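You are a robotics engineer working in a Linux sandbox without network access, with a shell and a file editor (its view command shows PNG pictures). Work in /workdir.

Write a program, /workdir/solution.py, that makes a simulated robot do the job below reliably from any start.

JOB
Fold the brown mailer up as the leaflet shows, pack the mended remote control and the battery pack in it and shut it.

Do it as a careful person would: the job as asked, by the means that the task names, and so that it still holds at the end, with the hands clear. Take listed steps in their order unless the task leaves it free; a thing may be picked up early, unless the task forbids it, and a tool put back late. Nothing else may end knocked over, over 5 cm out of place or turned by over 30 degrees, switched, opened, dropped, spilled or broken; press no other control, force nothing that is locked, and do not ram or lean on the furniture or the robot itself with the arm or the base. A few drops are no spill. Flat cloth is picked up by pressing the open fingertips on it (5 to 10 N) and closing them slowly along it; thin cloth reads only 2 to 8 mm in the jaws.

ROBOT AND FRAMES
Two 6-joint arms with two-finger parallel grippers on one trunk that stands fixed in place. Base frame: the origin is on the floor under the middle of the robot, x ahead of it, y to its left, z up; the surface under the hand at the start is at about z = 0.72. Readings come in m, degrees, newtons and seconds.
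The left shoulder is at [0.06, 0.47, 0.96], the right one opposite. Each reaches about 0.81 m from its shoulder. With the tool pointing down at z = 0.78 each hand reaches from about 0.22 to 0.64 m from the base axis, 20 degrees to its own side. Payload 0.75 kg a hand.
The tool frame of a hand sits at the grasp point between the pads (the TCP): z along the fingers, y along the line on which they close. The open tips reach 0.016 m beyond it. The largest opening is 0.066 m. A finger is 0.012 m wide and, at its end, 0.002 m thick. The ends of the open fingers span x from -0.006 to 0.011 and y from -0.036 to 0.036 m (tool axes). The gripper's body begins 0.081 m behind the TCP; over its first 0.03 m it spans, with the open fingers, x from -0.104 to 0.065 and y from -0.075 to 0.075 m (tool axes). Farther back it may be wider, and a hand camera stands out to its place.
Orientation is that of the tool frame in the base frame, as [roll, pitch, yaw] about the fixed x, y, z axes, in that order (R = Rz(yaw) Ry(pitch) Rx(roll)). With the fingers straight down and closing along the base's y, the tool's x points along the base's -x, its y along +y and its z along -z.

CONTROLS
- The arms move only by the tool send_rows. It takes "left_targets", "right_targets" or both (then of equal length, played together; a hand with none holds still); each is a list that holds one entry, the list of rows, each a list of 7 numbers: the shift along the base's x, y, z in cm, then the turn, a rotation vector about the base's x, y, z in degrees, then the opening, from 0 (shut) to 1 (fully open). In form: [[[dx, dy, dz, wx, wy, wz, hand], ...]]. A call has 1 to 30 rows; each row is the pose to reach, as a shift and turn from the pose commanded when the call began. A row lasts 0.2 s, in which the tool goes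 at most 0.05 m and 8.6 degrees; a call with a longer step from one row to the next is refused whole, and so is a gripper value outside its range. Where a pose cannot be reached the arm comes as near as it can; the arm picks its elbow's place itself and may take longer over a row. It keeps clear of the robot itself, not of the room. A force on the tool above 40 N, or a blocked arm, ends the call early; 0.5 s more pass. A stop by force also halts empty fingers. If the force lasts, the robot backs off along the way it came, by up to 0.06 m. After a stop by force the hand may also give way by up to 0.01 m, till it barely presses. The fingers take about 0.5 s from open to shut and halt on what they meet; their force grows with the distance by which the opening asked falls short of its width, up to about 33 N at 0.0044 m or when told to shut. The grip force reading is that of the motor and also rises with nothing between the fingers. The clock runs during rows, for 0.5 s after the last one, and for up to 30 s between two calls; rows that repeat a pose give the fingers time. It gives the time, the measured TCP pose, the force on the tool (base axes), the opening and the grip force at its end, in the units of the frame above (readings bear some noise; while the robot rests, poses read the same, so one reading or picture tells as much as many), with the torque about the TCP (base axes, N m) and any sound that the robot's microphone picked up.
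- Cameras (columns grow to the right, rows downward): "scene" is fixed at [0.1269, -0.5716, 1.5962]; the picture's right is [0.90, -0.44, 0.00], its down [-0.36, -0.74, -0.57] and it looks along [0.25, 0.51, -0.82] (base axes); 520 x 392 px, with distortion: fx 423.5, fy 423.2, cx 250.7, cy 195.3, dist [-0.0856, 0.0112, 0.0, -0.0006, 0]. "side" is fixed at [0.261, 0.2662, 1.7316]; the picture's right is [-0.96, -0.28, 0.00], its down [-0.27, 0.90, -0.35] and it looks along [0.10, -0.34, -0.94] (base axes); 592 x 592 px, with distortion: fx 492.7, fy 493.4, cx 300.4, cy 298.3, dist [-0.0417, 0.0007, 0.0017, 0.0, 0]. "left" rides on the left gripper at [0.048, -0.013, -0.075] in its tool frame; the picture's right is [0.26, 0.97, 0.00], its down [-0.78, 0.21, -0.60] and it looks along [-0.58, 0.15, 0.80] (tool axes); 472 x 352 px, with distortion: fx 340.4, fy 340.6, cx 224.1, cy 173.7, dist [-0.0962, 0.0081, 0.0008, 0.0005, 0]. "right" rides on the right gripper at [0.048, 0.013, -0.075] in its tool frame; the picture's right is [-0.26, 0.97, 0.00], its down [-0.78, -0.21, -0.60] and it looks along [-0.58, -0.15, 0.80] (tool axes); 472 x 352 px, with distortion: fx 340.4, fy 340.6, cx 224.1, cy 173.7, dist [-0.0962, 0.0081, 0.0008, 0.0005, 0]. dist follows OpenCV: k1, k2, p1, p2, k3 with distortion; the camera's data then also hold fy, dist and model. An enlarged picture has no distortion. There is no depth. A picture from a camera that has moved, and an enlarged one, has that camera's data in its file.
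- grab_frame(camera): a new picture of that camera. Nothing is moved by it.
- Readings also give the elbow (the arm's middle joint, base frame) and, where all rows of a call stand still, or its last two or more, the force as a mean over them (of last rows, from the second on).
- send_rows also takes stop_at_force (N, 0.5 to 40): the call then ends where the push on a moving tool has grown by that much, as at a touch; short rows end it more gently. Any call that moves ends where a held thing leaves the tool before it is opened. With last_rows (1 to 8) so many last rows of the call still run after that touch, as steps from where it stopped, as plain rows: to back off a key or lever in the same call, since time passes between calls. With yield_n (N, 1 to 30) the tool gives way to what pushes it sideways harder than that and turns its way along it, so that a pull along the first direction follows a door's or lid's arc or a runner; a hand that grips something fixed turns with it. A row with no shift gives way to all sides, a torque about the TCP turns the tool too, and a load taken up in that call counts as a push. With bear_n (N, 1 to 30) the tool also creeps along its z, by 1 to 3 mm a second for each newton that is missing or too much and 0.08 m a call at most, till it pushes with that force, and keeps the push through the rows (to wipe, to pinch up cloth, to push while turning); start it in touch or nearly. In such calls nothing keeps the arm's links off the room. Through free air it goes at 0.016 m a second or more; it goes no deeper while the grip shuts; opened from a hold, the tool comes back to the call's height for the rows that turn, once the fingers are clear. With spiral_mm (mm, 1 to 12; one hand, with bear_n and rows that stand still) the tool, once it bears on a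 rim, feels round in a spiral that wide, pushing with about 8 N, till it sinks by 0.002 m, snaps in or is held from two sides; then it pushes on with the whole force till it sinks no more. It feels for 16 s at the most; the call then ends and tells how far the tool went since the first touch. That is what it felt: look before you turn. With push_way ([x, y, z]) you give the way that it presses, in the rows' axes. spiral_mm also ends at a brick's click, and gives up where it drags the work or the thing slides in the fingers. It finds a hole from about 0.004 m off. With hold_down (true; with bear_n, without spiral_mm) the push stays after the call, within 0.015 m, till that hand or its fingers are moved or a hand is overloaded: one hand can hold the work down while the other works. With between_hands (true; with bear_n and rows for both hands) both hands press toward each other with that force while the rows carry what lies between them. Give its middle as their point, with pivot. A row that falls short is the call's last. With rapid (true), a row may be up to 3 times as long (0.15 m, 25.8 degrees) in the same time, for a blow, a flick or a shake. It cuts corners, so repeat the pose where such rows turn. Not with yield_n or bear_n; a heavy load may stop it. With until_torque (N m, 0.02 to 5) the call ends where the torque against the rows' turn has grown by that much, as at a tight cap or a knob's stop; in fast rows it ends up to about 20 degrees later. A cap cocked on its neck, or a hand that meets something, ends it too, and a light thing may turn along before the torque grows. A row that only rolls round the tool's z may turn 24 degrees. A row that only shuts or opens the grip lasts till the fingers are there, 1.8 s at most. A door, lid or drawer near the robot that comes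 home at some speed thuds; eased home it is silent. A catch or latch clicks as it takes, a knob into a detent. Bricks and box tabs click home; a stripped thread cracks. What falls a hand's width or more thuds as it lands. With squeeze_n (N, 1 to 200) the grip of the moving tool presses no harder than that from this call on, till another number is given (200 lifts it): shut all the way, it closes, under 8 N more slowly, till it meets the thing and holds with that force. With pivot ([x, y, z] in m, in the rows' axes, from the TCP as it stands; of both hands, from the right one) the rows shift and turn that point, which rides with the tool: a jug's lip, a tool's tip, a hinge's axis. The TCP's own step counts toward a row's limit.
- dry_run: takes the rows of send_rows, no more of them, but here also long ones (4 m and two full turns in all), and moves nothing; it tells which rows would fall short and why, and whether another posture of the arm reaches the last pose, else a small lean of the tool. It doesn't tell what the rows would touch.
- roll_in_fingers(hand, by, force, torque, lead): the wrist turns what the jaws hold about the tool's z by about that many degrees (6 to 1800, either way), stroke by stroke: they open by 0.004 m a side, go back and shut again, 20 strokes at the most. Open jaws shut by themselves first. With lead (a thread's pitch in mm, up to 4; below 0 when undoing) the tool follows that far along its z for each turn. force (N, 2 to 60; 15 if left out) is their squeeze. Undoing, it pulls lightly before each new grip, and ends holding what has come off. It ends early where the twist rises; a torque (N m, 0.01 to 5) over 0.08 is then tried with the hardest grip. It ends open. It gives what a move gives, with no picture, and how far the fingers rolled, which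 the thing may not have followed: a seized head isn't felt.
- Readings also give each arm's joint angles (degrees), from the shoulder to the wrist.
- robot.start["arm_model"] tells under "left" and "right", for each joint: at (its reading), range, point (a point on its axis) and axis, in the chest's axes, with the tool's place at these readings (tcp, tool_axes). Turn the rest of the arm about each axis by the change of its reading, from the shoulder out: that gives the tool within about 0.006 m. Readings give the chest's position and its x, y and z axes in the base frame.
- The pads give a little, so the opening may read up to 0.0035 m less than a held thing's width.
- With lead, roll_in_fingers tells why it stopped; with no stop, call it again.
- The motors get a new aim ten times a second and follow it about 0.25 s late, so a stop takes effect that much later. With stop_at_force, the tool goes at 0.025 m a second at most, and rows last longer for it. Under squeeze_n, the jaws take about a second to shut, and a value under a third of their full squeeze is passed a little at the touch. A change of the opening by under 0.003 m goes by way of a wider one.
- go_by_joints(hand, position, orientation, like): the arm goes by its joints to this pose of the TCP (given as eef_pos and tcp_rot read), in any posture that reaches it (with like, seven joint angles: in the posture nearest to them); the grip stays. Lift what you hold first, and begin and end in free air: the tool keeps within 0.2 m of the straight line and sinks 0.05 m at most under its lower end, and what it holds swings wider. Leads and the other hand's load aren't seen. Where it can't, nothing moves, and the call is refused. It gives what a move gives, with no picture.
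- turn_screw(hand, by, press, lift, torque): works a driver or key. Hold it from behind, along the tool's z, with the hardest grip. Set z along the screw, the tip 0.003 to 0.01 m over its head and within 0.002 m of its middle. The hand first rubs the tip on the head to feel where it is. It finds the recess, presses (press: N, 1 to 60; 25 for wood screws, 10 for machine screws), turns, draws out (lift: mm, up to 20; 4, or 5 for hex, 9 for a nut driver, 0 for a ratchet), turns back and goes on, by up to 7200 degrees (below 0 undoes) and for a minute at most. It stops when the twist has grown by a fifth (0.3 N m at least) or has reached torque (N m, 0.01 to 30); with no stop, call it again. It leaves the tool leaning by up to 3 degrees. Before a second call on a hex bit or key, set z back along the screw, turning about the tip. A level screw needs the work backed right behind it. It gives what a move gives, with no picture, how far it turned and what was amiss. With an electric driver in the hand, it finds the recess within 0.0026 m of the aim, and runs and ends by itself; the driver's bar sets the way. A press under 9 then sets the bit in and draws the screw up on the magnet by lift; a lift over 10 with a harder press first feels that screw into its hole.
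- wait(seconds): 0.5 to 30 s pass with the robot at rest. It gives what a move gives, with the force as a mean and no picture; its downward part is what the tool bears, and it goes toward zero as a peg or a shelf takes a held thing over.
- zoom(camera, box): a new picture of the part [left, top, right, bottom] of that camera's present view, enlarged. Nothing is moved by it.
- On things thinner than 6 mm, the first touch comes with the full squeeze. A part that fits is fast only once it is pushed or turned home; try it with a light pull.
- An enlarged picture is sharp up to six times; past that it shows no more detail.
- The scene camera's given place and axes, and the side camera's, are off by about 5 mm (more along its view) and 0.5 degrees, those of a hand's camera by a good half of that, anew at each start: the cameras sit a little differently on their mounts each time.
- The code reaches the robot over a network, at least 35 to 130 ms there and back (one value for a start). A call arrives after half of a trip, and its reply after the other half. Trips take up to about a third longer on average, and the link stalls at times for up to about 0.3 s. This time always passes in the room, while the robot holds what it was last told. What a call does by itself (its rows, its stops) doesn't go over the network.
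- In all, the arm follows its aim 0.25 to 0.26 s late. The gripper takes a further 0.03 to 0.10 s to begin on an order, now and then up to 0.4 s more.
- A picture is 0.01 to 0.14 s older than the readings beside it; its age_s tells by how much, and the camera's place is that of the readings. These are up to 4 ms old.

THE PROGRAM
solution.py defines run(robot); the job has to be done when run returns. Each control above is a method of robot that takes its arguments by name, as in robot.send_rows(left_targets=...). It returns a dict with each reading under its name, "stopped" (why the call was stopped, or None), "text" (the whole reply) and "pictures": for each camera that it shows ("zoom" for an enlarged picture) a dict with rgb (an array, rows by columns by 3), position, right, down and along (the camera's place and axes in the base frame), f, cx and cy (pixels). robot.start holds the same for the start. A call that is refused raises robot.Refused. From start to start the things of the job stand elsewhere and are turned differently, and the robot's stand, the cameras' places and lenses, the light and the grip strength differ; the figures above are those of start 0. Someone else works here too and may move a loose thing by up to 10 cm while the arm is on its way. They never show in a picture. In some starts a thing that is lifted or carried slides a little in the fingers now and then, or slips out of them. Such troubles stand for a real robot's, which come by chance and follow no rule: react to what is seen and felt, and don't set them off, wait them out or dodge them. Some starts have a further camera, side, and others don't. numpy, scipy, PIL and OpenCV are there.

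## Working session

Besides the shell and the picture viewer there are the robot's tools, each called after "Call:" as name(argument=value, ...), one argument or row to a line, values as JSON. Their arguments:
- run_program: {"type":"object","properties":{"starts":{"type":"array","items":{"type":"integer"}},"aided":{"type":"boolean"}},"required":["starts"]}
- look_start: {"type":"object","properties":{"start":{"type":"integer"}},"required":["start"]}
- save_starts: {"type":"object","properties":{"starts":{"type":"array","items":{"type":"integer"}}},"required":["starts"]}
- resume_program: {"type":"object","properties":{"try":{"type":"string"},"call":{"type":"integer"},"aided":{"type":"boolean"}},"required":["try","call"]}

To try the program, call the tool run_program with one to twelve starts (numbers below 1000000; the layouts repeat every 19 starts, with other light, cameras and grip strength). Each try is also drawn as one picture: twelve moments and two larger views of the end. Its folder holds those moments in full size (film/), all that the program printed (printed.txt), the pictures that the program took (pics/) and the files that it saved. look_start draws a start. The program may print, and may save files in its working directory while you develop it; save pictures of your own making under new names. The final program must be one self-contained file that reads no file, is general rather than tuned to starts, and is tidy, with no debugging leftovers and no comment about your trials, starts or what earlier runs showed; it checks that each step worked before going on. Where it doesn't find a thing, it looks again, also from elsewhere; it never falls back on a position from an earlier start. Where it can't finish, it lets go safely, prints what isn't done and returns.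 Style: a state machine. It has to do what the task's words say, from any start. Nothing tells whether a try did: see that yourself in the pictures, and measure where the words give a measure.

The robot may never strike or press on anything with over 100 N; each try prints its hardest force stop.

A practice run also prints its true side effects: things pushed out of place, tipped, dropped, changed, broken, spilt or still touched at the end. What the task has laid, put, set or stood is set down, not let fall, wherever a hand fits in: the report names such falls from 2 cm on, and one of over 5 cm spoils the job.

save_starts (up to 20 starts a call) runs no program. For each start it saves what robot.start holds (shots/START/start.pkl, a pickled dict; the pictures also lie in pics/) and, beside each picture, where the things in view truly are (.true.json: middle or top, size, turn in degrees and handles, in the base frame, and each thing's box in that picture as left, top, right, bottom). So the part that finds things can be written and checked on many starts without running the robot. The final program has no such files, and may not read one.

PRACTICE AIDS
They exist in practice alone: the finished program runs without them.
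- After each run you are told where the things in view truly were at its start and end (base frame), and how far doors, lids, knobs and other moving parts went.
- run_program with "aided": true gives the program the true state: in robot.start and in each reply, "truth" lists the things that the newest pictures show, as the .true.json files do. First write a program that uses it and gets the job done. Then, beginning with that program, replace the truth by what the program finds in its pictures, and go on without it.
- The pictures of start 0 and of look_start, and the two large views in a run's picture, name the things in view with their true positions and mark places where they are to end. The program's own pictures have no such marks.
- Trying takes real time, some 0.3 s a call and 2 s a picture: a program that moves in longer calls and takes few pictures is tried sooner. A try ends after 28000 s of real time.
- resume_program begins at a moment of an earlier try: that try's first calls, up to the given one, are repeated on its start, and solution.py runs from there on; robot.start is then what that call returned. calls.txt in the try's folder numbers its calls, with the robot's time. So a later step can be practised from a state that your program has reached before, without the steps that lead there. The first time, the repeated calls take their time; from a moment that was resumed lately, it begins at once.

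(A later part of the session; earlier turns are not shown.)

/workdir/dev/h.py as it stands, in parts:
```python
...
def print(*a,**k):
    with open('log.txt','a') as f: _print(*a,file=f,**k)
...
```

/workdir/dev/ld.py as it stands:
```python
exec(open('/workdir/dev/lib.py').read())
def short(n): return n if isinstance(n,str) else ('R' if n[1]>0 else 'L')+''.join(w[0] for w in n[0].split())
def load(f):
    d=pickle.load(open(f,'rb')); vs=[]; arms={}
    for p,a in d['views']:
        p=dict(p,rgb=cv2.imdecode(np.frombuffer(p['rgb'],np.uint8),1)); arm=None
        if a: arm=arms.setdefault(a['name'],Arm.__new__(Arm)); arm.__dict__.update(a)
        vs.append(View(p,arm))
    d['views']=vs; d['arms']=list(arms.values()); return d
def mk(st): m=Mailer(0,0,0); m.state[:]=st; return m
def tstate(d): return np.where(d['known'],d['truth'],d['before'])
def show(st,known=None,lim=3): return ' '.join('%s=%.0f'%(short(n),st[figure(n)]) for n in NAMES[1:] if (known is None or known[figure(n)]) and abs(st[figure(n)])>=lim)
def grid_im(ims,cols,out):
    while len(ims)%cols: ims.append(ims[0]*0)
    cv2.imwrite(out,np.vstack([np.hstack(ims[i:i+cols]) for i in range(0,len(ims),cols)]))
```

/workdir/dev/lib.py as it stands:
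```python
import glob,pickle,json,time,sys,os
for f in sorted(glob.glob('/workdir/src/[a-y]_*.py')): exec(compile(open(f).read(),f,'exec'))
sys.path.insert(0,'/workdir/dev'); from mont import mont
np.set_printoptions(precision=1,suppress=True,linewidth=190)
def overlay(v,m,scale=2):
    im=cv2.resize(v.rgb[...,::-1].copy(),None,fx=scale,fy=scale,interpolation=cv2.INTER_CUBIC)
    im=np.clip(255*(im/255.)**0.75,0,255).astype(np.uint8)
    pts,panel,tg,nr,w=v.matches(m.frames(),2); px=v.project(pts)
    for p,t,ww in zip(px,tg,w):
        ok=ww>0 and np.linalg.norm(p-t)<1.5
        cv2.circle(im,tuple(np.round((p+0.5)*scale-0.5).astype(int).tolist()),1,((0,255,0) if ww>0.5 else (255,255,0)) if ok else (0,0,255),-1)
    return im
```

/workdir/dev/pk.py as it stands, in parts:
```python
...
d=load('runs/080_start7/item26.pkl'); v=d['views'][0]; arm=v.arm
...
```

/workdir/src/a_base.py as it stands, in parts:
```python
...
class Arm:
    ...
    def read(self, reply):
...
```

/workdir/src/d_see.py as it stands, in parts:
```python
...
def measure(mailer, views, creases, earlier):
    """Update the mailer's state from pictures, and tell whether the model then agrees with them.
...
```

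```bash
cd /workdir && cat > /tmp/pf.py <<'E'
exec(open('/workdir/dev/ld.py').read()); import cProfile,pstats
for f in ['runs/085_start13/look32.pkl','runs/085_start13/look13.pkl']:
    t0=time.process_time(); d=load(f); print('load',time.process_time()-t0,d['creases']); m=mk(d['before'])
    pr=cProfile.Profile(); t0=time.process_time(); w0=time.time(); pr.enable(); measure(m,d['views'],d['creases'],d['earlier']); pr.disable(); print(time.process_time()-t0,time.time()-w0)
pstats.Stats(pr).sort_stats('tottime').print_stats(14)
E
python3 /tmp/pf.py | cut -c1-150; nproc; python3 -c "import cv2;print(cv2.getNumThreads())"; python3 - <<'E'
import glob
for f in sorted(glob.glob('/workdir/runs/085_start1[23]/calls.txt')):
    L=[l.split() for l in open(f) if l.split()[0].isdigit()]; t=[float(l[1]) for l in L]
    g=[(t[i]-t[i-1]) for i in range(1,len(L)) if L[i-1][3]=='grab_frame' and L[i][3]!='grab_frame']; print(f,t[-1],len(g),sum(g),sum(l[3]=='grab_frame' for l in L))
E
```

```text
load 0.09642496299999992 (('wing', 1), ('wing', -1), 'flap')
11.238054609 11.242380380630493
load 0.05965474699999973 ('front', 'back', ('back ear', 1), ('front ear', 1))
15.221747107999999 15.222718238830566
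         756863 function calls in 15.223 seconds

   Ordered by: internal time
   List reduced from 152 to 14 due to restriction <14>

   ncalls  tottime  percall  cumtime  percall filename:lineno(function)
     3092    8.008    0.003    9.054    0.003 /workdir/src/d_see.py:88(depth)
    34888    0.944    0.000    0.944    0.000 /workdir/src/d_see.py:42(project)
    13914    0.907    0.000    0.907    0.000 {remap}
     1546    0.743    0.000   11.046    0.007 /workdir/src/d_see.py:101(contours)
    19452    0.562    0.000    0.562    0.000 {method 'reduce' of 'numpy.ufunc' objects}
     1680    0.393    0.000    0.393    0.000 {mean}
     1546    0.353    0.000    1.730    0.001 /workdir/src/d_see.py:124(strength)
    51954    0.318    0.000    0.318    0.000 {method 'astype' of 'numpy.ndarray' objects}
     1649    0.312    0.000    0.822    0.000 /workdir/src/b_model.py:120(frames)
    28141    0.274    0.000    0.274    0.000 {Rodrigues}
     3092    0.251    0.000    0.294    0.000 /workdir/src/d_see.py:46(rays)
     6184    0.244    0.000    0.770    0.000 /workdir/src/d_see.py:130(<genexpr>)
     6220    0.188    0.000    0.188    0.000 {built-in method numpy._core._multiarray_umath.c_einsum}


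2
2
/workdir/runs/085_start12/calls.txt 1102.2 41 443.8000000000002 77
/workdir/runs/085_start13/calls.txt 1159.3 42 457.6000000000004 79
```

```bash
cd /workdir && wc -l src/*.py && cat src/a_base.py src/b_model.py
```

```text
  372 src/a_base.py
  180 src/b_model.py
  239 src/c_move.py
  325 src/d_see.py
  425 src/e_hands.py
  205 src/f_job.py
    4 src/z_run.py
 1750 total
import re
from collections import Counter
from functools import partial

import numpy as np
import cv2
from scipy.spatial.transform import Rotation

TABLE = 0.72
HANDS = ("left", "right")
X, Y, Z = np.eye(3)


class Trouble(Exception):
    """A step did not work out."""


class GiveUp(Exception):
    """A step has failed too often."""


class Slip(Trouble):
    """What a hand carried has left it."""


# ---------------------------------------------------------------- geometry

def unit(v):
    v = np.asarray(v, float)
    return v / np.linalg.norm(v)


def spin(vector):
    """Rotation matrix of a rotation vector in radians."""
    return cv2.Rodrigues(np.asarray(vector, float))[0]


def turn(axis, degrees):
    return spin(np.asarray(axis, float) * np.radians(degrees))


def log_turn(R):
    return Rotation.from_matrix(R).as_rotvec()


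def tool_axes(along, closing):
    """Tool frame with the fingers along one direction, closing along another."""
    z = unit(along)
    y = unit(closing - z * np.dot(closing, z))
    return np.column_stack([np.cross(y, z), y, z])


def rot_z(a):
    c, s = np.cos(a), np.sin(a)
    return np.array([[c, -s, 0], [s, c, 0], [0, 0, 1.0]])


def rot_y(a):
    c, s = np.cos(a), np.sin(a)
    return np.array([[c, 0, s], [0, 1.0, 0], [-s, 0, c]])


def wrap(a):
    return (a + np.pi) % (2 * np.pi) - np.pi


def camera_pose(picture):
    u, _, v = np.linalg.svd(np.column_stack([picture["right"], picture["down"], picture["along"]]))
    return u @ v, np.array(picture["position"], float)


# ---------------------------------------------------------------- the arms

UPPER_ARM = np.array([0.05955, 0.0, 0.3])
FOREARM, HAND_LENGTH = 0.3, 0.1997
TIP = np.array([0.0025, 0.0, 0.016])        # middle of the fingertips, from the TCP
FULL_OPENING = 0.066
JOINT_LOW = np.radians([-175, -104, 2, -175, -105, -175])
JOINT_HIGH = np.radians([175, 70, 178, 175, 126, 175])
STIFFNESS = np.array([80.0, 280.0, 160.0, 25.0, 60.0, 10.0])        # N m per radian
SAG = np.radians([0, 0.125, 0.115, 0.85, 0.5, 0])                    # per N m of weight
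SLACK = np.radians([0.28, 0.17, 0.42, 0.17, 0.15, 0.35])             # friction band
SLACK_PER_LOAD = np.radians([0, 0.062, 0, 0, 0, 0])


class Arm:
    """One arm: its kinematics, their calibration and its friction."""

    def __init__(self, name, reply):
        self.name = name
        self.side = 1 if name == "left" else -1
        self.signs = np.array([-1, 1, 1, -1, 1, -1]) if name == "left" else np.ones(6)
        self.shoulder = np.array([0.06, 0.47 * self.side, 0.96])
        self.offsets, self.stand, self.mount = np.zeros((3, 6))
        self.leaning = np.zeros(6)      # which way each joint last moved
        self.trim = np.zeros(6)         # correction learnt from the readings
        self.push = np.zeros(3)
        self.grip = 1.0
        self.lost = True                # the commanded pose is known only roughly
        self.read(reply)
        self.goal = self.q.copy()
        self.aim = self.chain(self.q)[:2]
        axes, place = camera_pose(reply["pictures"][name])
        self.eye = self.axes.T @ axes, self.axes.T @ (place - self.tcp) - TIP       # the camera, from the fingertips

    def read(self, reply):
        name = self.name
        rough = np.radians(reply[name + "_joint angles"])[[0, 1, 3, 4, 5, 6]] * self.signs
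        self.tcp = np.array(reply[name + "_eef_pos"], float)
        self.axes = Rotation.from_euler("xyz", reply[name + "_tcp_rot"], degrees=True).as_matrix()
        fine = self.solve(self.tcp, self.axes, rough)
        self.q = fine if fine is not None and np.abs(fine - rough).max() < 0.02 else rough
        self.opening = reply[name + "_opening"]
        self.force = np.array(reply[name + "_wrist_force"], float)

    def chain(self, q):
        """TCP, tool axes, and a point and the axis of each joint."""
        waist = rot_z(q[0])
        upper = waist @ rot_y(q[1])
        fore = upper @ rot_y(q[2])
        rolled = fore @ rot_z(q[3])
        R = rolled @ rot_y(q[4]) @ rot_z(q[5])
        elbow = self.shoulder + upper @ UPPER_ARM
        wrist = elbow + fore[:, 2] * FOREARM
        points = np.array([self.shoulder, self.shoulder, elbow, wrist, wrist, wrist])
        axes = np.array([Z, waist[:, 1], waist[:, 1], fore[:, 2], rolled[:, 1], R[:, 2]])
        return wrist + R[:, 2] * HAND_LENGTH, R, points, axes

    def solve(self, tcp, R, near=None):
        """Joint angles for a TCP pose, or None where it is out of reach."""
        w = tcp - R[:, 2] * HAND_LENGTH - self.shoulder
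        upper, kink = np.linalg.norm(UPPER_ARM), np.arctan2(UPPER_ARM[0], UPPER_ARM[2])
        c = (w @ w - upper ** 2 - FOREARM ** 2) / (2 * upper * FOREARM)
        if abs(c) > 1:
            return None
        bend = np.arccos(c)
        lift = np.arctan2(np.hypot(w[0], w[1]), w[2]) - np.arctan2(FOREARM * np.sin(bend), upper + FOREARM * c)
        waist = np.arctan2(w[1], w[0])
        M = (rot_z(waist) @ rot_y(lift + bend)).T @ R
        q = np.array([waist, lift - kink, bend + kink, np.arctan2(M[1, 2], M[0, 2]),
                      np.arccos(np.clip(M[2, 2], -1, 1)), np.arctan2(M[2, 1], -M[2, 0])])
        if near is not None:
            other = np.r_[q[:3], wrap(q[3] + np.pi), -q[4], wrap(q[5] + np.pi)]
            if np.abs(other - near).sum() < np.abs(q - near).sum():
                return other
        return q

    def pose(self, q=None):
        """True place of the fingertips and true tool axes."""
        tcp, R = self.chain((self.q if q is None else q) + self.offsets)[:2]
        tilt = spin(self.stand[3:])
        return self.shoulder + self.stand[:3] + tilt @ (tcp + R @ TIP - self.shoulder), tilt @ R

    def joints_for(self, tip, R):
        """Readings at which the fingertips truly have this pose, or None."""
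        tilt = spin(self.stand[3:]).T
        q = self.solve(self.shoulder + tilt @ (tip - R @ TIP - self.shoulder - self.stand[:3]), tilt @ R)
        return None if q is None else q - self.offsets

    def room(self, tip, R):
        """Degrees left to the nearest joint limit or to the stretched wrist."""
        q = self.joints_for(tip, R)
        if q is None:
            return -90.0
        return np.degrees(min((q - JOINT_LOW).min(), (JOINT_HIGH - q).min(), q[4] - 0.1, q[2] - 0.35))

    def weight(self, q):
        """Torque of the arm's own weight on each joint."""
        _, R, points, axes = self.chain(q)
        elbow, wrist = points[2], points[3]
        torque = np.zeros(6)
        for mass, centre, n in ((0.97, 0.3 * self.shoulder + 0.7 * elbow, 2), (0.85, 0.6 * elbow + 0.4 * wrist, 3),
                                (0.45, 0.25 * elbow + 0.75 * wrist, 4), (0.72, wrist + R @ [-0.01, 0, 0.1], 6)):
            arm = centre - points[:n]
            torque[:n] += 9.81 * mass * (arm[:, 0] * axes[:n, 1] - arm[:, 1] * axes[:n, 0])
        return torque

    def jacobian(self, q):
        tcp, R, points, axes = self.chain(q)
        return np.cross(axes, tcp + R @ TIP - points).T

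    def command(self, q, push):
        """TCP pose to ask for, so that the arm comes to rest at q and pushes with this force."""
        load, effort = self.weight(q), self.jacobian(q).T @ push
        self.leaning = np.clip(self.leaning + (q - self.goal) / np.radians(0.15), -1, 1)
        self.goal, self.push = q, push
        self.slack = SLACK + SLACK_PER_LOAD * np.abs(load - effort)
        return self.chain(q - SAG * load + self.slack * self.leaning + self.trim + effort / STIFFNESS)[:2]

    def miss(self):
        """Where the fingertips are, from where they were to go."""
        return self.pose()[0] - self.pose(self.goal)[0]

    def correct(self):
        """Trim the command by what the joints fell short."""
        short = self.goal - self.q
        wrong = np.abs(short) > np.radians([0.07, 0.07, 0.08, 0.25, 0.2, 0.5])
        back = wrong & (short * self.leaning < 0)
        self.leaning = np.where(back, np.sign(short), self.leaning)
        self.trim += np.where(wrong, short, 0) - 0.6 * back * self.slack * np.sign(short)
        self.trim = np.clip(self.trim, -0.025, 0.025)


class Way:
    """Rows for one hand, built piece by piece from where it was last sent."""

    def __init__(self, arm):
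        self.arm = arm
        self.q, self.grip, self.push = arm.goal, arm.grip, arm.push
        self.tip, self.R = arm.pose(arm.goal)
        self.rows = []

    def add(self, q):
        if q is None or (q < JOINT_LOW).any() or (q > JOINT_HIGH).any() or np.abs(q - self.q).max() > 1.0:
            raise Trouble("the %s arm cannot reach there" % self.arm.name)
        (first, before), (last, after) = self.arm.chain(self.q)[:2], self.arm.chain(q)[:2]
        n = int(max(np.linalg.norm(last - first) / 0.09, np.linalg.norm(log_turn(after @ before.T)) / 0.33)) + 1
        self.rows += [(self.q + (q - self.q) * (k + 1) / n, self.grip, self.push) for k in range(n)]
        self.q = q

    def to(self, tip=None, R=None, grip=None, push=None, step=0.025, degrees=6.0):
        """Go straight to a pose of the fingertips."""
        tip = self.tip if tip is None else np.asarray(tip, float)
        R = self.R if R is None else R
        start, end = self.push, self.push if push is None else np.asarray(push, float)
        self.grip = self.grip if grip is None else grip
        about = log_turn(R @ self.R.T)
        n = int(max(np.linalg.norm(tip - self.tip) / step, np.degrees(np.linalg.norm(about)) / degrees) + 0.999) or 1
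        for s in np.arange(1, n + 1) / n:
            self.push = start + (end - start) * s
            self.add(self.arm.joints_for(self.tip + (tip - self.tip) * s, spin(about * s) @ self.R))
        self.tip, self.R = tip, R
        return self

    def by(self, shift, **more):
        return self.to(self.tip + shift, **more)

    def stay(self, rows=1):
        for _ in range(rows):
            self.add(self.q)
        return self

    def swing(self, tip, R, grip=None):
        """Go to a pose through free air, the fingertips straight, the wrist by its joints."""
        tip = np.asarray(tip, float)
        first, last = self.q, self.arm.joints_for(tip, R)
        if last is None:
            raise Trouble("the %s arm cannot reach there" % self.arm.name)
        self.grip = self.grip if grip is None else grip
        n = int(max(np.linalg.norm(tip - self.tip) / 0.06, np.abs(last - first).max() / 0.24) + 2)
        for s in np.arange(1, n + 1) / n:
            s = 0.5 * s + 0.25 * (1 - np.cos(np.pi * s))
            q = first + (last - first) * s
            for _ in range(3):
                error = self.tip + (tip - self.tip) * s - self.arm.pose(q)[0]
                q[:3] += np.linalg.lstsq(self.arm.jacobian(q)[:, :3], error, rcond=1e-2)[0]
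            self.add(q)
        self.tip, self.R = tip, R
        return self


class Body:
    """Both arms, and the calls that move them."""

    def __init__(self, robot):
        self.robot = robot
        self.arms = {name: Arm(name, robot.start) for name in HANDS}
        self.left, self.right = self.arms["left"], self.arms["right"]
        self.reply = robot.start
        self.clicks, self.carrying = 0, False

    def take(self, reply):
        self.reply = reply
        for arm in self.arms.values():
            arm.read(reply)
        self.clicks += reply["text"].lower().count("click")

    def steer(self, arm, tcp, R):
        """Command a pose outright, so that the commanded pose is known exactly afterwards."""
        like = np.insert(np.degrees(arm.goal * arm.signs), 2, 0.0)
        angles = Rotation.from_matrix(R).as_euler("xyz", degrees=True)
        for _ in range(3):
            self.take(self.robot.go_by_joints(hand=arm.name, position=tcp.tolist(), orientation=angles.tolist(),
                                              like=like.tolist()))
            if not self.reply["stopped"]:
                arm.aim, arm.lost = (tcp, R), False
                return
            self.halted()
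        raise Trouble(self.reply["stopped"])

    def halted(self):
        """After a stop the robot commands both hands to where they are."""
        for arm in self.arms.values():
            arm.aim, arm.lost = (arm.tcp, arm.axes), True

    def regain(self, arm):
        """Make sure of the commanded pose of a hand that stands in free air."""
        if arm.lost or np.linalg.norm(arm.miss()) > 0.008:
            arm.trim[:] = 0
            self.steer(arm, *arm.command(arm.goal, np.zeros(3)))

    def send(self, ways, first, **options):
        """Send up to 30 rows in one call; tell how many of them ran."""
        targets, aims, long_rows = {}, {}, False
        for way in ways:
            arm, rows = way.arm, []
            before = arm.aim
            for q, grip, push in way.rows[first:first + 30]:
                tcp, R = arm.command(q, push)
                rows.append([*((tcp - arm.aim[0]) * 100), *np.degrees(log_turn(R @ arm.aim[1].T)), grip])
                long_rows |= np.linalg.norm(tcp - before[0]) > 0.049
                long_rows |= np.linalg.norm(log_turn(R @ before[1].T)) > 0.148
                before, arm.grip = (tcp, R), grip
            targets[arm.name + "_targets"] = [np.array(rows).tolist()]
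            aims[arm] = before
        if long_rows:
            targets["rapid"] = True
        self.take(self.robot.send_rows(**targets, **options))
        for arm, aim in aims.items():
            arm.aim = aim
        stop = self.reply["stopped"] or ""
        if not stop and "out of reach" not in self.reply["text"]:
            return len(rows)
        row = re.search(r"row (\d+)", stop)
        done = int(row.group(1)) if row else len(rows)
        for way in ways:
            way.arm.goal, way.arm.grip, way.arm.push = way.rows[first + done - 1]
        self.resume(aims, stop)
        return done

    def resume(self, moving, stop):
        """Take the hands up again after a call that was cut short."""
        harmless = "left the tool" in stop or not stop
        if stop:
            self.halted()
        for arm in moving:
            self.steer(arm, *(arm.command(arm.goal, arm.push) if harmless else arm.command(arm.q, np.zeros(3))))
        if not harmless:
            raise Trouble(stop)
        for arm in self.arms.values():
            if arm.lost:
                self.play(Way(arm).stay())
        if stop and self.carrying:
            raise Slip(stop)

    def play(self, *ways, **options):
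        """Send the rows of one or two hands."""
        count, first = max(len(way.rows) for way in ways), 0
        for way in ways:
            way.stay(count - len(way.rows))
        while first < count:
            first += self.send(ways, first, **options)

    def settle(self, *arms, within=0.001, tries=3):
        """Bring hands that stand in free air closely to where they were sent."""
        for _ in range(tries):
            off = [arm for arm in arms if np.linalg.norm(arm.miss()) > within]
            if not off:
                return
            for arm in off:
                arm.correct()
            self.play(*[Way(arm).stay() for arm in off])

    def go(self, *ways, within=0.001):
        """Play rows that end in free air, and settle there."""
        for way in ways:
            way.arm.trim *= 0.5
        self.play(*ways)
        self.settle(*[way.arm for way in ways], within=within)

    def wait(self, seconds):
        self.take(self.robot.wait(seconds=seconds))


# ---------------------------------------------------------------- the mailer
# Millimetres in the mailer's frame: x to its right, y toward the lid, z up from the table.

CARD = 3.0
WALL_Y, EAR_X, SIDE_X, TOP_X, INNER_X, RIM_X = 59.0, 95.0, 98.2, 159.4, 166.1, 224.5
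LID_Y, WING_X, FLAP_Y = 120.0, 87.0, 234.0
SIDE_CREASES = ("outer", "top", "inner")
OUTLINE_POINTS = 80


def mirrored(half):
    return half + [(-x, y) for x, y in half[::-1]]


def mailer_panels():
    """Each panel's parent, a point of its crease, its outward direction and its outline when flat."""
    panels = {
        "base": (None, None, None, mirrored([(SIDE_X, -WALL_Y), (SIDE_X, WALL_Y)])),
        "front": ("base", (0, -WALL_Y), -Y, mirrored(
            [(0.1, -109.5), (5.5, -111), (9.2, -114.5), (10.6, -120), (EAR_X, -120), (EAR_X, -WALL_Y)])),
        "back": ("base", (0, WALL_Y), Y, mirrored([(EAR_X, WALL_Y), (EAR_X, LID_Y)])),
        "lid": ("back", (0, LID_Y), Y, mirrored([(87.5, LID_Y), (87.5, FLAP_Y)])),
        "flap": ("lid", (0, FLAP_Y), Y, mirrored(
            [(82.3, FLAP_Y), (82.3, 267), (80.5, 275), (76, 282), (69, 287), (61, 288.7)]))}
    ear = [(EAR_X, 61.8), (146, 61.8), (149.3, 65.5), (149.3, 102.3), (125, 115.7), (EAR_X, 118.3)]
    wing = [(87.5, 122.5), (95.5, 124), (104, 128), (113, 135), (121.5, 144.5), (130, 156.5), (138.8, 171),
            (138.8, 209.5), (87.5, 227.5)]
    inner = [(INNER_X, -56.3), (RIM_X, -53.3), (RIM_X, -42.5), (227.5, -40), (227.5, -22), (RIM_X, -19.5)]
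    inner += [(x, -y) for x, y in inner[::-1]]
    outer = [(SIDE_X, -60.5), (TOP_X, -60.5), (TOP_X, 60.5), (SIDE_X, 60.5)]
    top = [(TOP_X, -56.5), (INNER_X, -56.5), (INNER_X, 56.5), (TOP_X, 56.5)]
    for s in (1, -1):
        for name, parent, x, outline in (
                ("front ear", "front", EAR_X, [(x, -y) for x, y in ear[::-1]]), ("back ear", "back", EAR_X, ear),
                ("wing", "lid", WING_X, wing), ("outer", "base", SIDE_X, outer),
                ("top", ("outer", s), TOP_X, top), ("inner", ("top", s), INNER_X, inner)):
            panels[name, s] = (parent, (s * x, 0), s * X, [(s * u, v) for u, v in outline[::s]])
    return panels


PANELS = mailer_panels()
NAMES = list(PANELS)
PARENT = [NAMES.index(PANELS[name][0]) if PANELS[name][0] else None for name in NAMES]
HINGE = np.array([[*(PANELS[name][1] or (0, 0)), CARD / 2] for name in NAMES], float)
CREASE = np.array([Z if name == "base" else np.cross(PANELS[name][2], Z) for name in NAMES])
OUTLINES = [np.array(PANELS[name][3], float) for name in NAMES]
CORNERS = [np.array([[x, y, z] for x, y in outline for z in (0, CARD)]) for outline in OUTLINES]


def carried_by():
    """Which panels (rows) move with which crease (columns); the base's turn counts as the first crease."""
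    table = np.eye(len(NAMES), dtype=bool)
    for k in range(1, len(NAMES)):
        table[k] |= table[PARENT[k]]
    return table


def blank_map():
    """The flat blank as a picture of panel numbers, two pixels to the millimetre."""
    picture = np.full((1200, 1200), 255, np.uint8)
    for k, outline in enumerate(OUTLINES):
        cv2.fillPoly(picture, [np.round(outline * 2 + 600).astype(np.int32)], k)
    return picture


def rim_samples(spacing=4.5):
    """Points along the panels' outlines, their outward normals, their panels, and whether the card is cut there."""
    points, normals, owners = [], [], []
    for k, outline in enumerate(OUTLINES):
        sense = np.sign(cv2.contourArea(outline.astype(np.float32), True))
        for a, b in zip(outline, np.roll(outline, -1, axis=0)):
            count = int(np.linalg.norm(b - a) / spacing)
            points += [[*(a + (b - a) * (i + 0.5) / count), CARD / 2] for i in range(count)]
            normals += [sense * unit([b[1] - a[1], a[0] - b[0], 0]) for _ in range(count)]
            owners += [k] * count
    points, normals, owners = np.array(points), np.array(normals), np.array(owners)
    beyond = np.round((points + 1.5 * normals) * 2 + 600).astype(int)
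    joined = [other != 255 and (PARENT[other] == k or PARENT[k] == other)
              for k, other in zip(owners, BLANK[beyond[:, 1], beyond[:, 0]])]
    return points, normals, owners, ~np.array(joined)


CARRIED, BLANK = carried_by(), blank_map()
RIM, RIM_NORMAL, RIM_PANEL, RIM_CUT = rim_samples()


class Place:
    """A place and a turn on the table."""

    def __init__(self, x, y, yaw):
        self.state = np.array([x, y, yaw], float)       # mm and degrees

    @property
    def origin(self):
        return np.array([self.state[0] / 1000, self.state[1] / 1000, TABLE])

    @property
    def axes(self):
        return turn(Z, self.state[2])

    def within(self, point):
        return (np.asarray(point, float) - self.origin) @ self.axes * 1000


class Mailer(Place):
    """Where the mailer lies; its state goes on with the angles of the creases."""

    def __init__(self, x, y, yaw):
        super().__init__(x, y, yaw)
        self.state = np.r_[self.state, np.zeros(len(NAMES) - 1)]

    def __getitem__(self, crease):
        return self.state[figure(crease)]

    def __setitem__(self, crease, degrees):
        self.state[figure(crease)] = degrees

    def frames(self):
        """For each panel, the turn and the shift (mm) that take it from the flat blank to where it is."""
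        turns, shifts = [self.axes], [self.origin * 1000]
        for k in range(1, len(NAMES)):
            bend, R = turn(CREASE[k], self.state[k + 2]), turns[PARENT[k]]
            turns.append(R @ bend)
            shifts.append(shifts[PARENT[k]] + R @ (HINGE[k] - bend @ HINGE[k]))
        return np.array(turns), np.array(shifts)

    def cover(self, views):
        """Card pixels less table pixels under the model."""
        solids = [corners @ R.T + shift for corners, R, shift in zip(CORNERS, *self.frames())]
        return sum(view.poll(view.votes["card"], solids) for view in views)


def figure(crease):
    """Where a crease's angle stands in the mailer's state."""
    return NAMES.index(crease) + 2


class Item(Place):
    """A block-shaped thing to pack; its x runs along its length."""

    def __init__(self, name, colour, length, width, height):
        super().__init__(0, 0, 0)
        self.name, self.colour = name, colour
        self.postures = (length, width, height), (length, height, width)
        self.size = self.postures[0]

    def solid(self):
        length, width, height = self.size
        corners = [(x * length / 2, y * width / 2, z) for x in (-1, 1) for y in (-1, 1) for z in (1, height - 1)]
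        return corners @ self.axes.T + self.origin * 1000

    def contrast(self, view, gaps):
        """How much it stands out at the visible points of its outline, between places these gaps (mm) to both sides."""
        hull = cv2.convexHull(view.project(self.solid()).astype(np.float32))[:, 0]
        sides = np.roll(hull, -1, axis=0) - hull
        lengths = np.linalg.norm(sides, axis=1) + 1e-6
        along = (np.arange(OUTLINE_POINTS) + 0.5) / OUTLINE_POINTS * lengths.sum()
        k = np.searchsorted(np.cumsum(lengths), along)
        ways = sides[k] / lengths[k, None]
        points = hull[k] + ways * (along - np.cumsum(lengths)[k] + lengths[k])[:, None]
        scale = view.focal[0] / np.linalg.norm(self.origin * 1000 - view.place)
        out = ways[:, ::-1] * [1, -1] * np.multiply(gaps, scale)[:, None, None]
        inner, outer = (sample(view.tones[self.colour], points + side * out) for side in (-1, 1))
        free = sample(view.free, points - out) * sample(view.free, points + out) > 0.9
        return (inner - outer)[free]

    def cover(self, views):
        return sum(np.clip(self.contrast(view, (1.2, 3, 7)), -0.1, 0.4).sum() for view in views) * 10

    def showing(self, views, least=0.75):
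        """The share of its outline that shows; that much of it at least must be in sight, and it must have its colour."""
        steps = np.concatenate([self.contrast(view, [3]) for view in views])
        votes = sum(view.poll(view.votes[self.colour], [self.solid()]) for view in views)
        area = sum(view.poll(view.free, [self.solid()]) for view in views)
        self.q = len(steps) / OUTLINE_POINTS / len(views), votes / (area + 1), np.median(np.r_[steps, 0])
        if len(steps) < least * OUTLINE_POINTS * len(views) or votes < 0:
            return 0
        return np.mean(steps > 0.18)
```

```bash
cd /workdir && cat src/c_move.py
```

```text
# ---------------------------------------------------------------- strokes
# Poses are those of the right hand in the mailer's frame (mm, degrees, newtons).
# "end" is 1 for the back wall and -1 for the front wall.

def vec(*values):
    return np.array(values, float)


def sincos(degrees):
    return np.sin(np.radians(degrees)), np.cos(np.radians(degrees))


def near_turn(yaw, wanted):
    """The same turn of a thing with two like ends, counted from the end that is nearer to the wanted turn."""
    return wanted + (yaw - wanted + 90) % 180 - 90


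def stance(bearing, elevation, roll):
    """Axes of the hand.

    The wrist lies at that bearing (0 to the right, 90 toward the lid) and elevation from the fingertips.
    With roll 0 the large camera is on top, with roll 90 toward the lid.
    """
    return turn(Z, bearing) @ turn(Y, -elevation) @ turn(X, -roll) @ tool_axes(-X, -Y)


class Stroke(Way):
    """A way given in the mailer's frame for the right hand; the left hand takes its mirror image."""

    def __init__(self, arm, mailer):
        super().__init__(arm)
        self.mailer = mailer

    @property
    def frame(self):
        return self.mailer.axes @ np.diag([-self.arm.side, 1.0, 1.0])

    @property
    def point(self):
        return (self.tip - self.mailer.origin) @ self.frame * 1000

    def world(self, point, axes):
        tip = self.tip if point is None else self.mailer.origin + self.frame @ point / 1000
        return tip, self.R if axes is None else self.frame @ axes @ np.diag([1.0, -self.arm.side, 1.0])

    def move(self, point=None, axes=None, grip=None, push=None, step=25.0, degrees=6.0):
        push = None if push is None else self.frame @ push
        return self.to(*self.world(point, axes), grip, push, step / 1000, degrees)

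    def shift(self, x, y, z, **more):
        return self.move(self.point + vec(x, y, z), **more)

    def fly(self, point, axes, grip=None):
        return self.swing(*self.world(point, axes), grip)

    def ease(self):
        """Stop pushing."""
        return self.move(push=np.zeros(3))


def in_step(*strokes):
    """Let the shorter strokes wait for the longest."""
    count = max(len(stroke.rows) for stroke in strokes)
    for stroke in strokes:
        stroke.stay(count - len(stroke.rows))


def bending(angle, rest, full):
    """The share of its full resistance that a crease puts up at this angle."""
    return np.clip((angle - rest) / max(14, full - rest), 0, 1)


def heel(axes):
    """How far the lower corner of a fingertip lies below its middle."""
    return 5 * abs(axes[2, 0]) * Z


def on_wall(end, angle, x, reach, off):
    """A point that far from the crease of the front or back wall, off its outer side."""
    s, c = sincos(angle)
    return vec(x, end * (WALL_Y + reach * c + off * s), CARD / 2 + reach * s - off * c)


def wall_normal(end, angle):
    s, c = sincos(angle)
    return vec(0, -end * s, c)


def on_side(outer, top, inner, reach, off):
    """A point on the inner side wall, off its outer side."""
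    s, c = sincos(np.cumsum([outer, top, inner]))
    lengths = vec(TOP_X - SIDE_X, INNER_X - TOP_X, reach)
    return vec(SIDE_X + lengths @ c + off * s[2], 0, CARD / 2 + lengths @ s - off * c[2])


def on_lid(back, lid, x, along, flap=0, beyond=0, off=0):
    """A point along the lid, or beyond it on the tuck flap, off the outer side."""
    s, c = sincos(np.cumsum([back, lid, flap]))
    lengths = vec(LID_Y - WALL_Y, along, beyond)
    return vec(x, WALL_Y + lengths @ c + off * s[2], CARD / 2 + lengths @ s - off * c[2])


class Pinch:
    """One finger presses the flat card down; the other takes the rim beyond a crease and lifts it."""

    def __init__(self, anchor, bearing, axes, hinge, crease, askew=False):
        self.anchor, self.across, self.axes = anchor, turn(Z, bearing) @ Y, axes
        self.hinge, self.crease, self.askew = vec(*hinge, CARD / 2), crease, askew

    def pose(self, tilt, angle, width):
        lean = turn(np.cross(Z, self.across), tilt)
        across, axes = lean @ self.across, lean @ self.axes
        rim = self.anchor - across * (width + 3) + self.askew * 5 * np.cross(self.across, Z)
        lifted = self.hinge + turn(self.crease, angle) @ (rim - self.hinge)
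        T = turn(self.crease, angle / 2 if self.askew else angle)
        foot = self.anchor + heel(T @ axes)
        T = spin(np.cross(unit(T @ (rim - self.anchor)), unit(lifted - (foot if self.askew else self.anchor)))) @ T
        T = turn(T @ Z, self.askew * np.interp(angle, [0, 6, 35, 50], [0, 2, 2, 0.6])) @ T
        closing = np.linalg.norm(rim - self.anchor) - np.linalg.norm(lifted - self.anchor)
        return foot - T @ across * (width + 2 - closing) / 2, T @ axes


SIDE_PINCH = Pinch(vec(154, -4.7, CARD), 33, stance(33, 90, 180), (TOP_X, 0), -Y, askew=True)
BACK_PINCH = Pinch(vec(100.6, 54.05, CARD), 176, stance(-4, 92, 0), (0, WALL_Y), X)
FRONT_PINCH = Pinch(vec(70, -56.5, CARD), 0, stance(0, 80, 0), (0, -WALL_Y), -X)


def lid_fork(angle):
    """Half-open jaws astride the side of the tuck flap, while the back wall stands at this angle."""
    elevation = np.interp(angle, [6, 12, 25, 40, 60, 80, 100, 120, 140, 160], [35, 26, 15, 8, 5, 0, 0, -8, -14, -23])
    axes = turn(X, angle) @ stance(np.interp(angle, [25, 60], [-8, 0]), elevation,
                                   np.interp(angle, [60, 120, 176], [-90, -75, -90]))
    width = np.interp(angle, [6, 14], [40, 28])
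    across = axes[:, 1] * np.sign(axes[:, 1] @ wall_normal(1, angle))
    under = on_wall(1, angle, 62, 193, 2 + max(0, 20 * np.tan(np.radians(elevation - 5))))
    return under + across * width / 2, axes, width / 66


def front_fork(angle):
    """Half-open jaws astride the top of the front wall, the outer finger against it."""
    width = np.interp(angle, [20, 35, 50], [66, 40, 26])
    outside = on_wall(-1, angle, 25, 61, 1.5) + vec(0, 1, -12) if angle < 90 else on_wall(-1, angle, 25, 49, 1.5)
    return outside + Y * width / 2, stance(0, 58, 0), width / 66


def ear_touch(end, angle):
    """Shut fingers against the outside of an ear."""
    (s, c), off = sincos(angle), np.interp(angle, [0, 60, 125, 160], [9, 5, 5, 7])
    knots = [0, 45, 90, 125, 160]
    if end > 0:
        axes = stance(np.interp(angle, knots, [16, 9, 0, -8, -10]), np.interp(angle, knots, [40, 44, 47, 47, 47]), -90)
    else:
        axes = stance(np.interp(angle, knots, [-8, -8, 0, 2, 10]), np.interp(angle, knots, [40, 42, 44, 44, 38]),
                      np.interp(angle, [0, 90], [-35, -90]))
    return vec(EAR_X + 43 * c + off * s, end * (WALL_Y - 43 * s + off * c), 13), axes, 0


def ear_push(end, angle, rest):
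    return 2.1 * bending(angle, rest, rest if rest < 80 else 142) * vec(*sincos(angle), 0) * [-1, -end, 0]


def wing_touch(back, lid, angle):
    """Shut fingers against the outside of a lid wing; the back wall and the lid give way a little."""
    (s, c), off = sincos(angle), np.interp(angle, [0, 60, 125, 160], [7, 5, 5, 7])
    back = np.interp(angle, [-10, 5, 70, 120], [back, 91, 91, 87])
    lid = np.interp(angle, [-10, 15, 35, 60, 100, 140], [lid, 10, 10, 7, 2, -2])
    point = on_lid(back, lid, WING_X + 39 * c + off * s, 60, off=off * c - 39 * s)
    return point, stance(np.interp(angle, [0, 60, 145], [26, 10, -8]), 15, -100), 0


def wing_push(angle, rest):
    force = np.interp(angle, [rest - 5, rest + 12, rest + 35, rest + 60], [0, 5.9, 5.9, 4.1]) if rest < 30 else \
        4.1 * bending(angle, rest, 145)
    return -force * vec(*sincos(angle), np.interp(angle, [40, 90], [0.45, 0]))


def flap_fork(back, angle, lead, width):
    """Narrow jaws astride the side of the tuck flap, rolled ahead of it by lead."""
    return (on_lid(back, 0, 67, 114, angle, 17),
            turn(X, back + angle) @ turn(Z, 21) @ turn(X, lead) @ stance(0, 0, -90), width / 66)


def lid_span(back, lid, flap, heading=None):
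    """One finger on the outside of the lid; the other on the tuck flap, or wide open along a heading."""
    on_top = on_lid(back, lid, 30, 83, off=2)
    span = on_lid(back, lid, 30, 114, flap, 31, 2) - on_top if heading is None else turn(X, heading) @ Y * 66
    axes = turn(X, np.degrees(np.arctan2(-span[2], -span[1]))) @ stance(0, np.interp(lid, [0, 40], [27, 38]), 180)
    return on_top + span / 2, axes, min(np.linalg.norm(span) / 66, 1)


def lid_push(lid):
    """The lid is pushed nearly straight down, so that the box stays where it is."""
    return vec(0, np.interp(lid, [15, 40], [-1, 0]), -np.interp(lid, [0, 12, 25, 45, 70], [3, 6.5, 6, 4, 3.2]))


# Shut fingers under the inner side wall: x, z, and the push along x and z.
SIDE_RAISE = [(220, 5, -1, 0), (209, 19, -2.5, 1), (194, 35, -2.5, 1), (169, 55, -2.5, 1), (153, 72, -2, 0.7),
              (126, 84, -1.6, 0), (97, 88, -1.6, -0.3), (78, 86.5, -1.5, -1), (64, 81, -1.2, -2), (56, 70, -1, -2.6)]

# The side wall rolled down between the jaws: its three creases, the inner finger's reach along the inner wall,
# the hand's elevation and roll, the x of the outer finger, and the push along x and z.
SIDE_ROLL = np.array([
    (48, 42, 3, 33, 72, -83, 200, -0.5, 0), (68, 48, 3, 33, 72, -90, 200, -1.2, -0.3),
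    (84, 58, 4, 33, 72, -90, 200, -1.6, -1), (88, 70, 5, 33, 72, -90, 200, -1.6, -2),
    (89, 81, 8, 33, 72, -90, 200, -1.2, -3), (90, 90, 11, 35, 72, -90, 115, -1, -3),
    (90, 97, 20, 42, 78, -90, 104, -2, -4), (90, 98, 38, 48, 87, -90, 101, -2, -4),
    (90, 98, 58, 50, 95, -90, 100.2, -2, -3), (90, 88, 83, 50, 92.5, -90, 100, -2, -1),
    (90, 78, 102, 50, 89, -90, 99.7, -2, -1)])
# The same for a wall that has been rolled in and has sprung out again: the outer finger sets it upright first.
SIDE_REROLL = np.array([
    (52, 55, 40, 26, 67, -70, 200, 0, 0), (52, 55, 58, 46, 67, -70, 142, 0, 0),
    (70, 55, 44, 46, 68, -70, 121, -2.5, 1), (90, 55, 30, 44, 71, -72, 101, -3, 0),
    (90, 60, 50, 45, 77, -78, 101, -3, -2.5), (90, 72, 64, 48, 85, -85, 100.5, -2, -3.5),
    (90, 86, 70, 50, 94, -90, 100.2, -2, -3), *SIDE_ROLL[9:]])


def side_roll(table, share):
    """Pose, grip and push at that share of the way through one of these tables."""
    *creases, reach, elevation, roll, outer_x, push_x, push_z = (
        np.interp(share, np.linspace(0, 1, len(table)), column) for column in table.T)
    finger = on_side(*creases, reach, np.interp(sum(creases), [100, 180, 270], [3.5, 2.5, 1.5])) - 6 * Y
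    (s, c), slant = sincos(elevation), -sincos(roll)[0]
    width, lean = min(66 * slant, (outer_x - finger[0]) / s), np.interp(finger[0], [90, 130], [8, 4])
    axes = turn(X, lean) @ stance(lean - 8, elevation, roll)
    return finger + vec(s, 0, -c) * width / 2, axes, width / slant / 66, vec(push_x, 0, push_z)


class Packing:
    """How an item is packed.

    The hand takes it with these axes, across that side of it, counting its turn on the table from near yaw.
    It is lowered to its goal in the tray from that far above.
    """

    def __init__(self, item, yaw, axes, across, goal, above):
        self.item, self.yaw, self.axes, self.across, self.goal, self.above = item, yaw, axes, across, goal, above
        self.point, self.lookout = 4 * Z + heel(axes), 16 * Z + axes @ vec(90, 0, -145)
```

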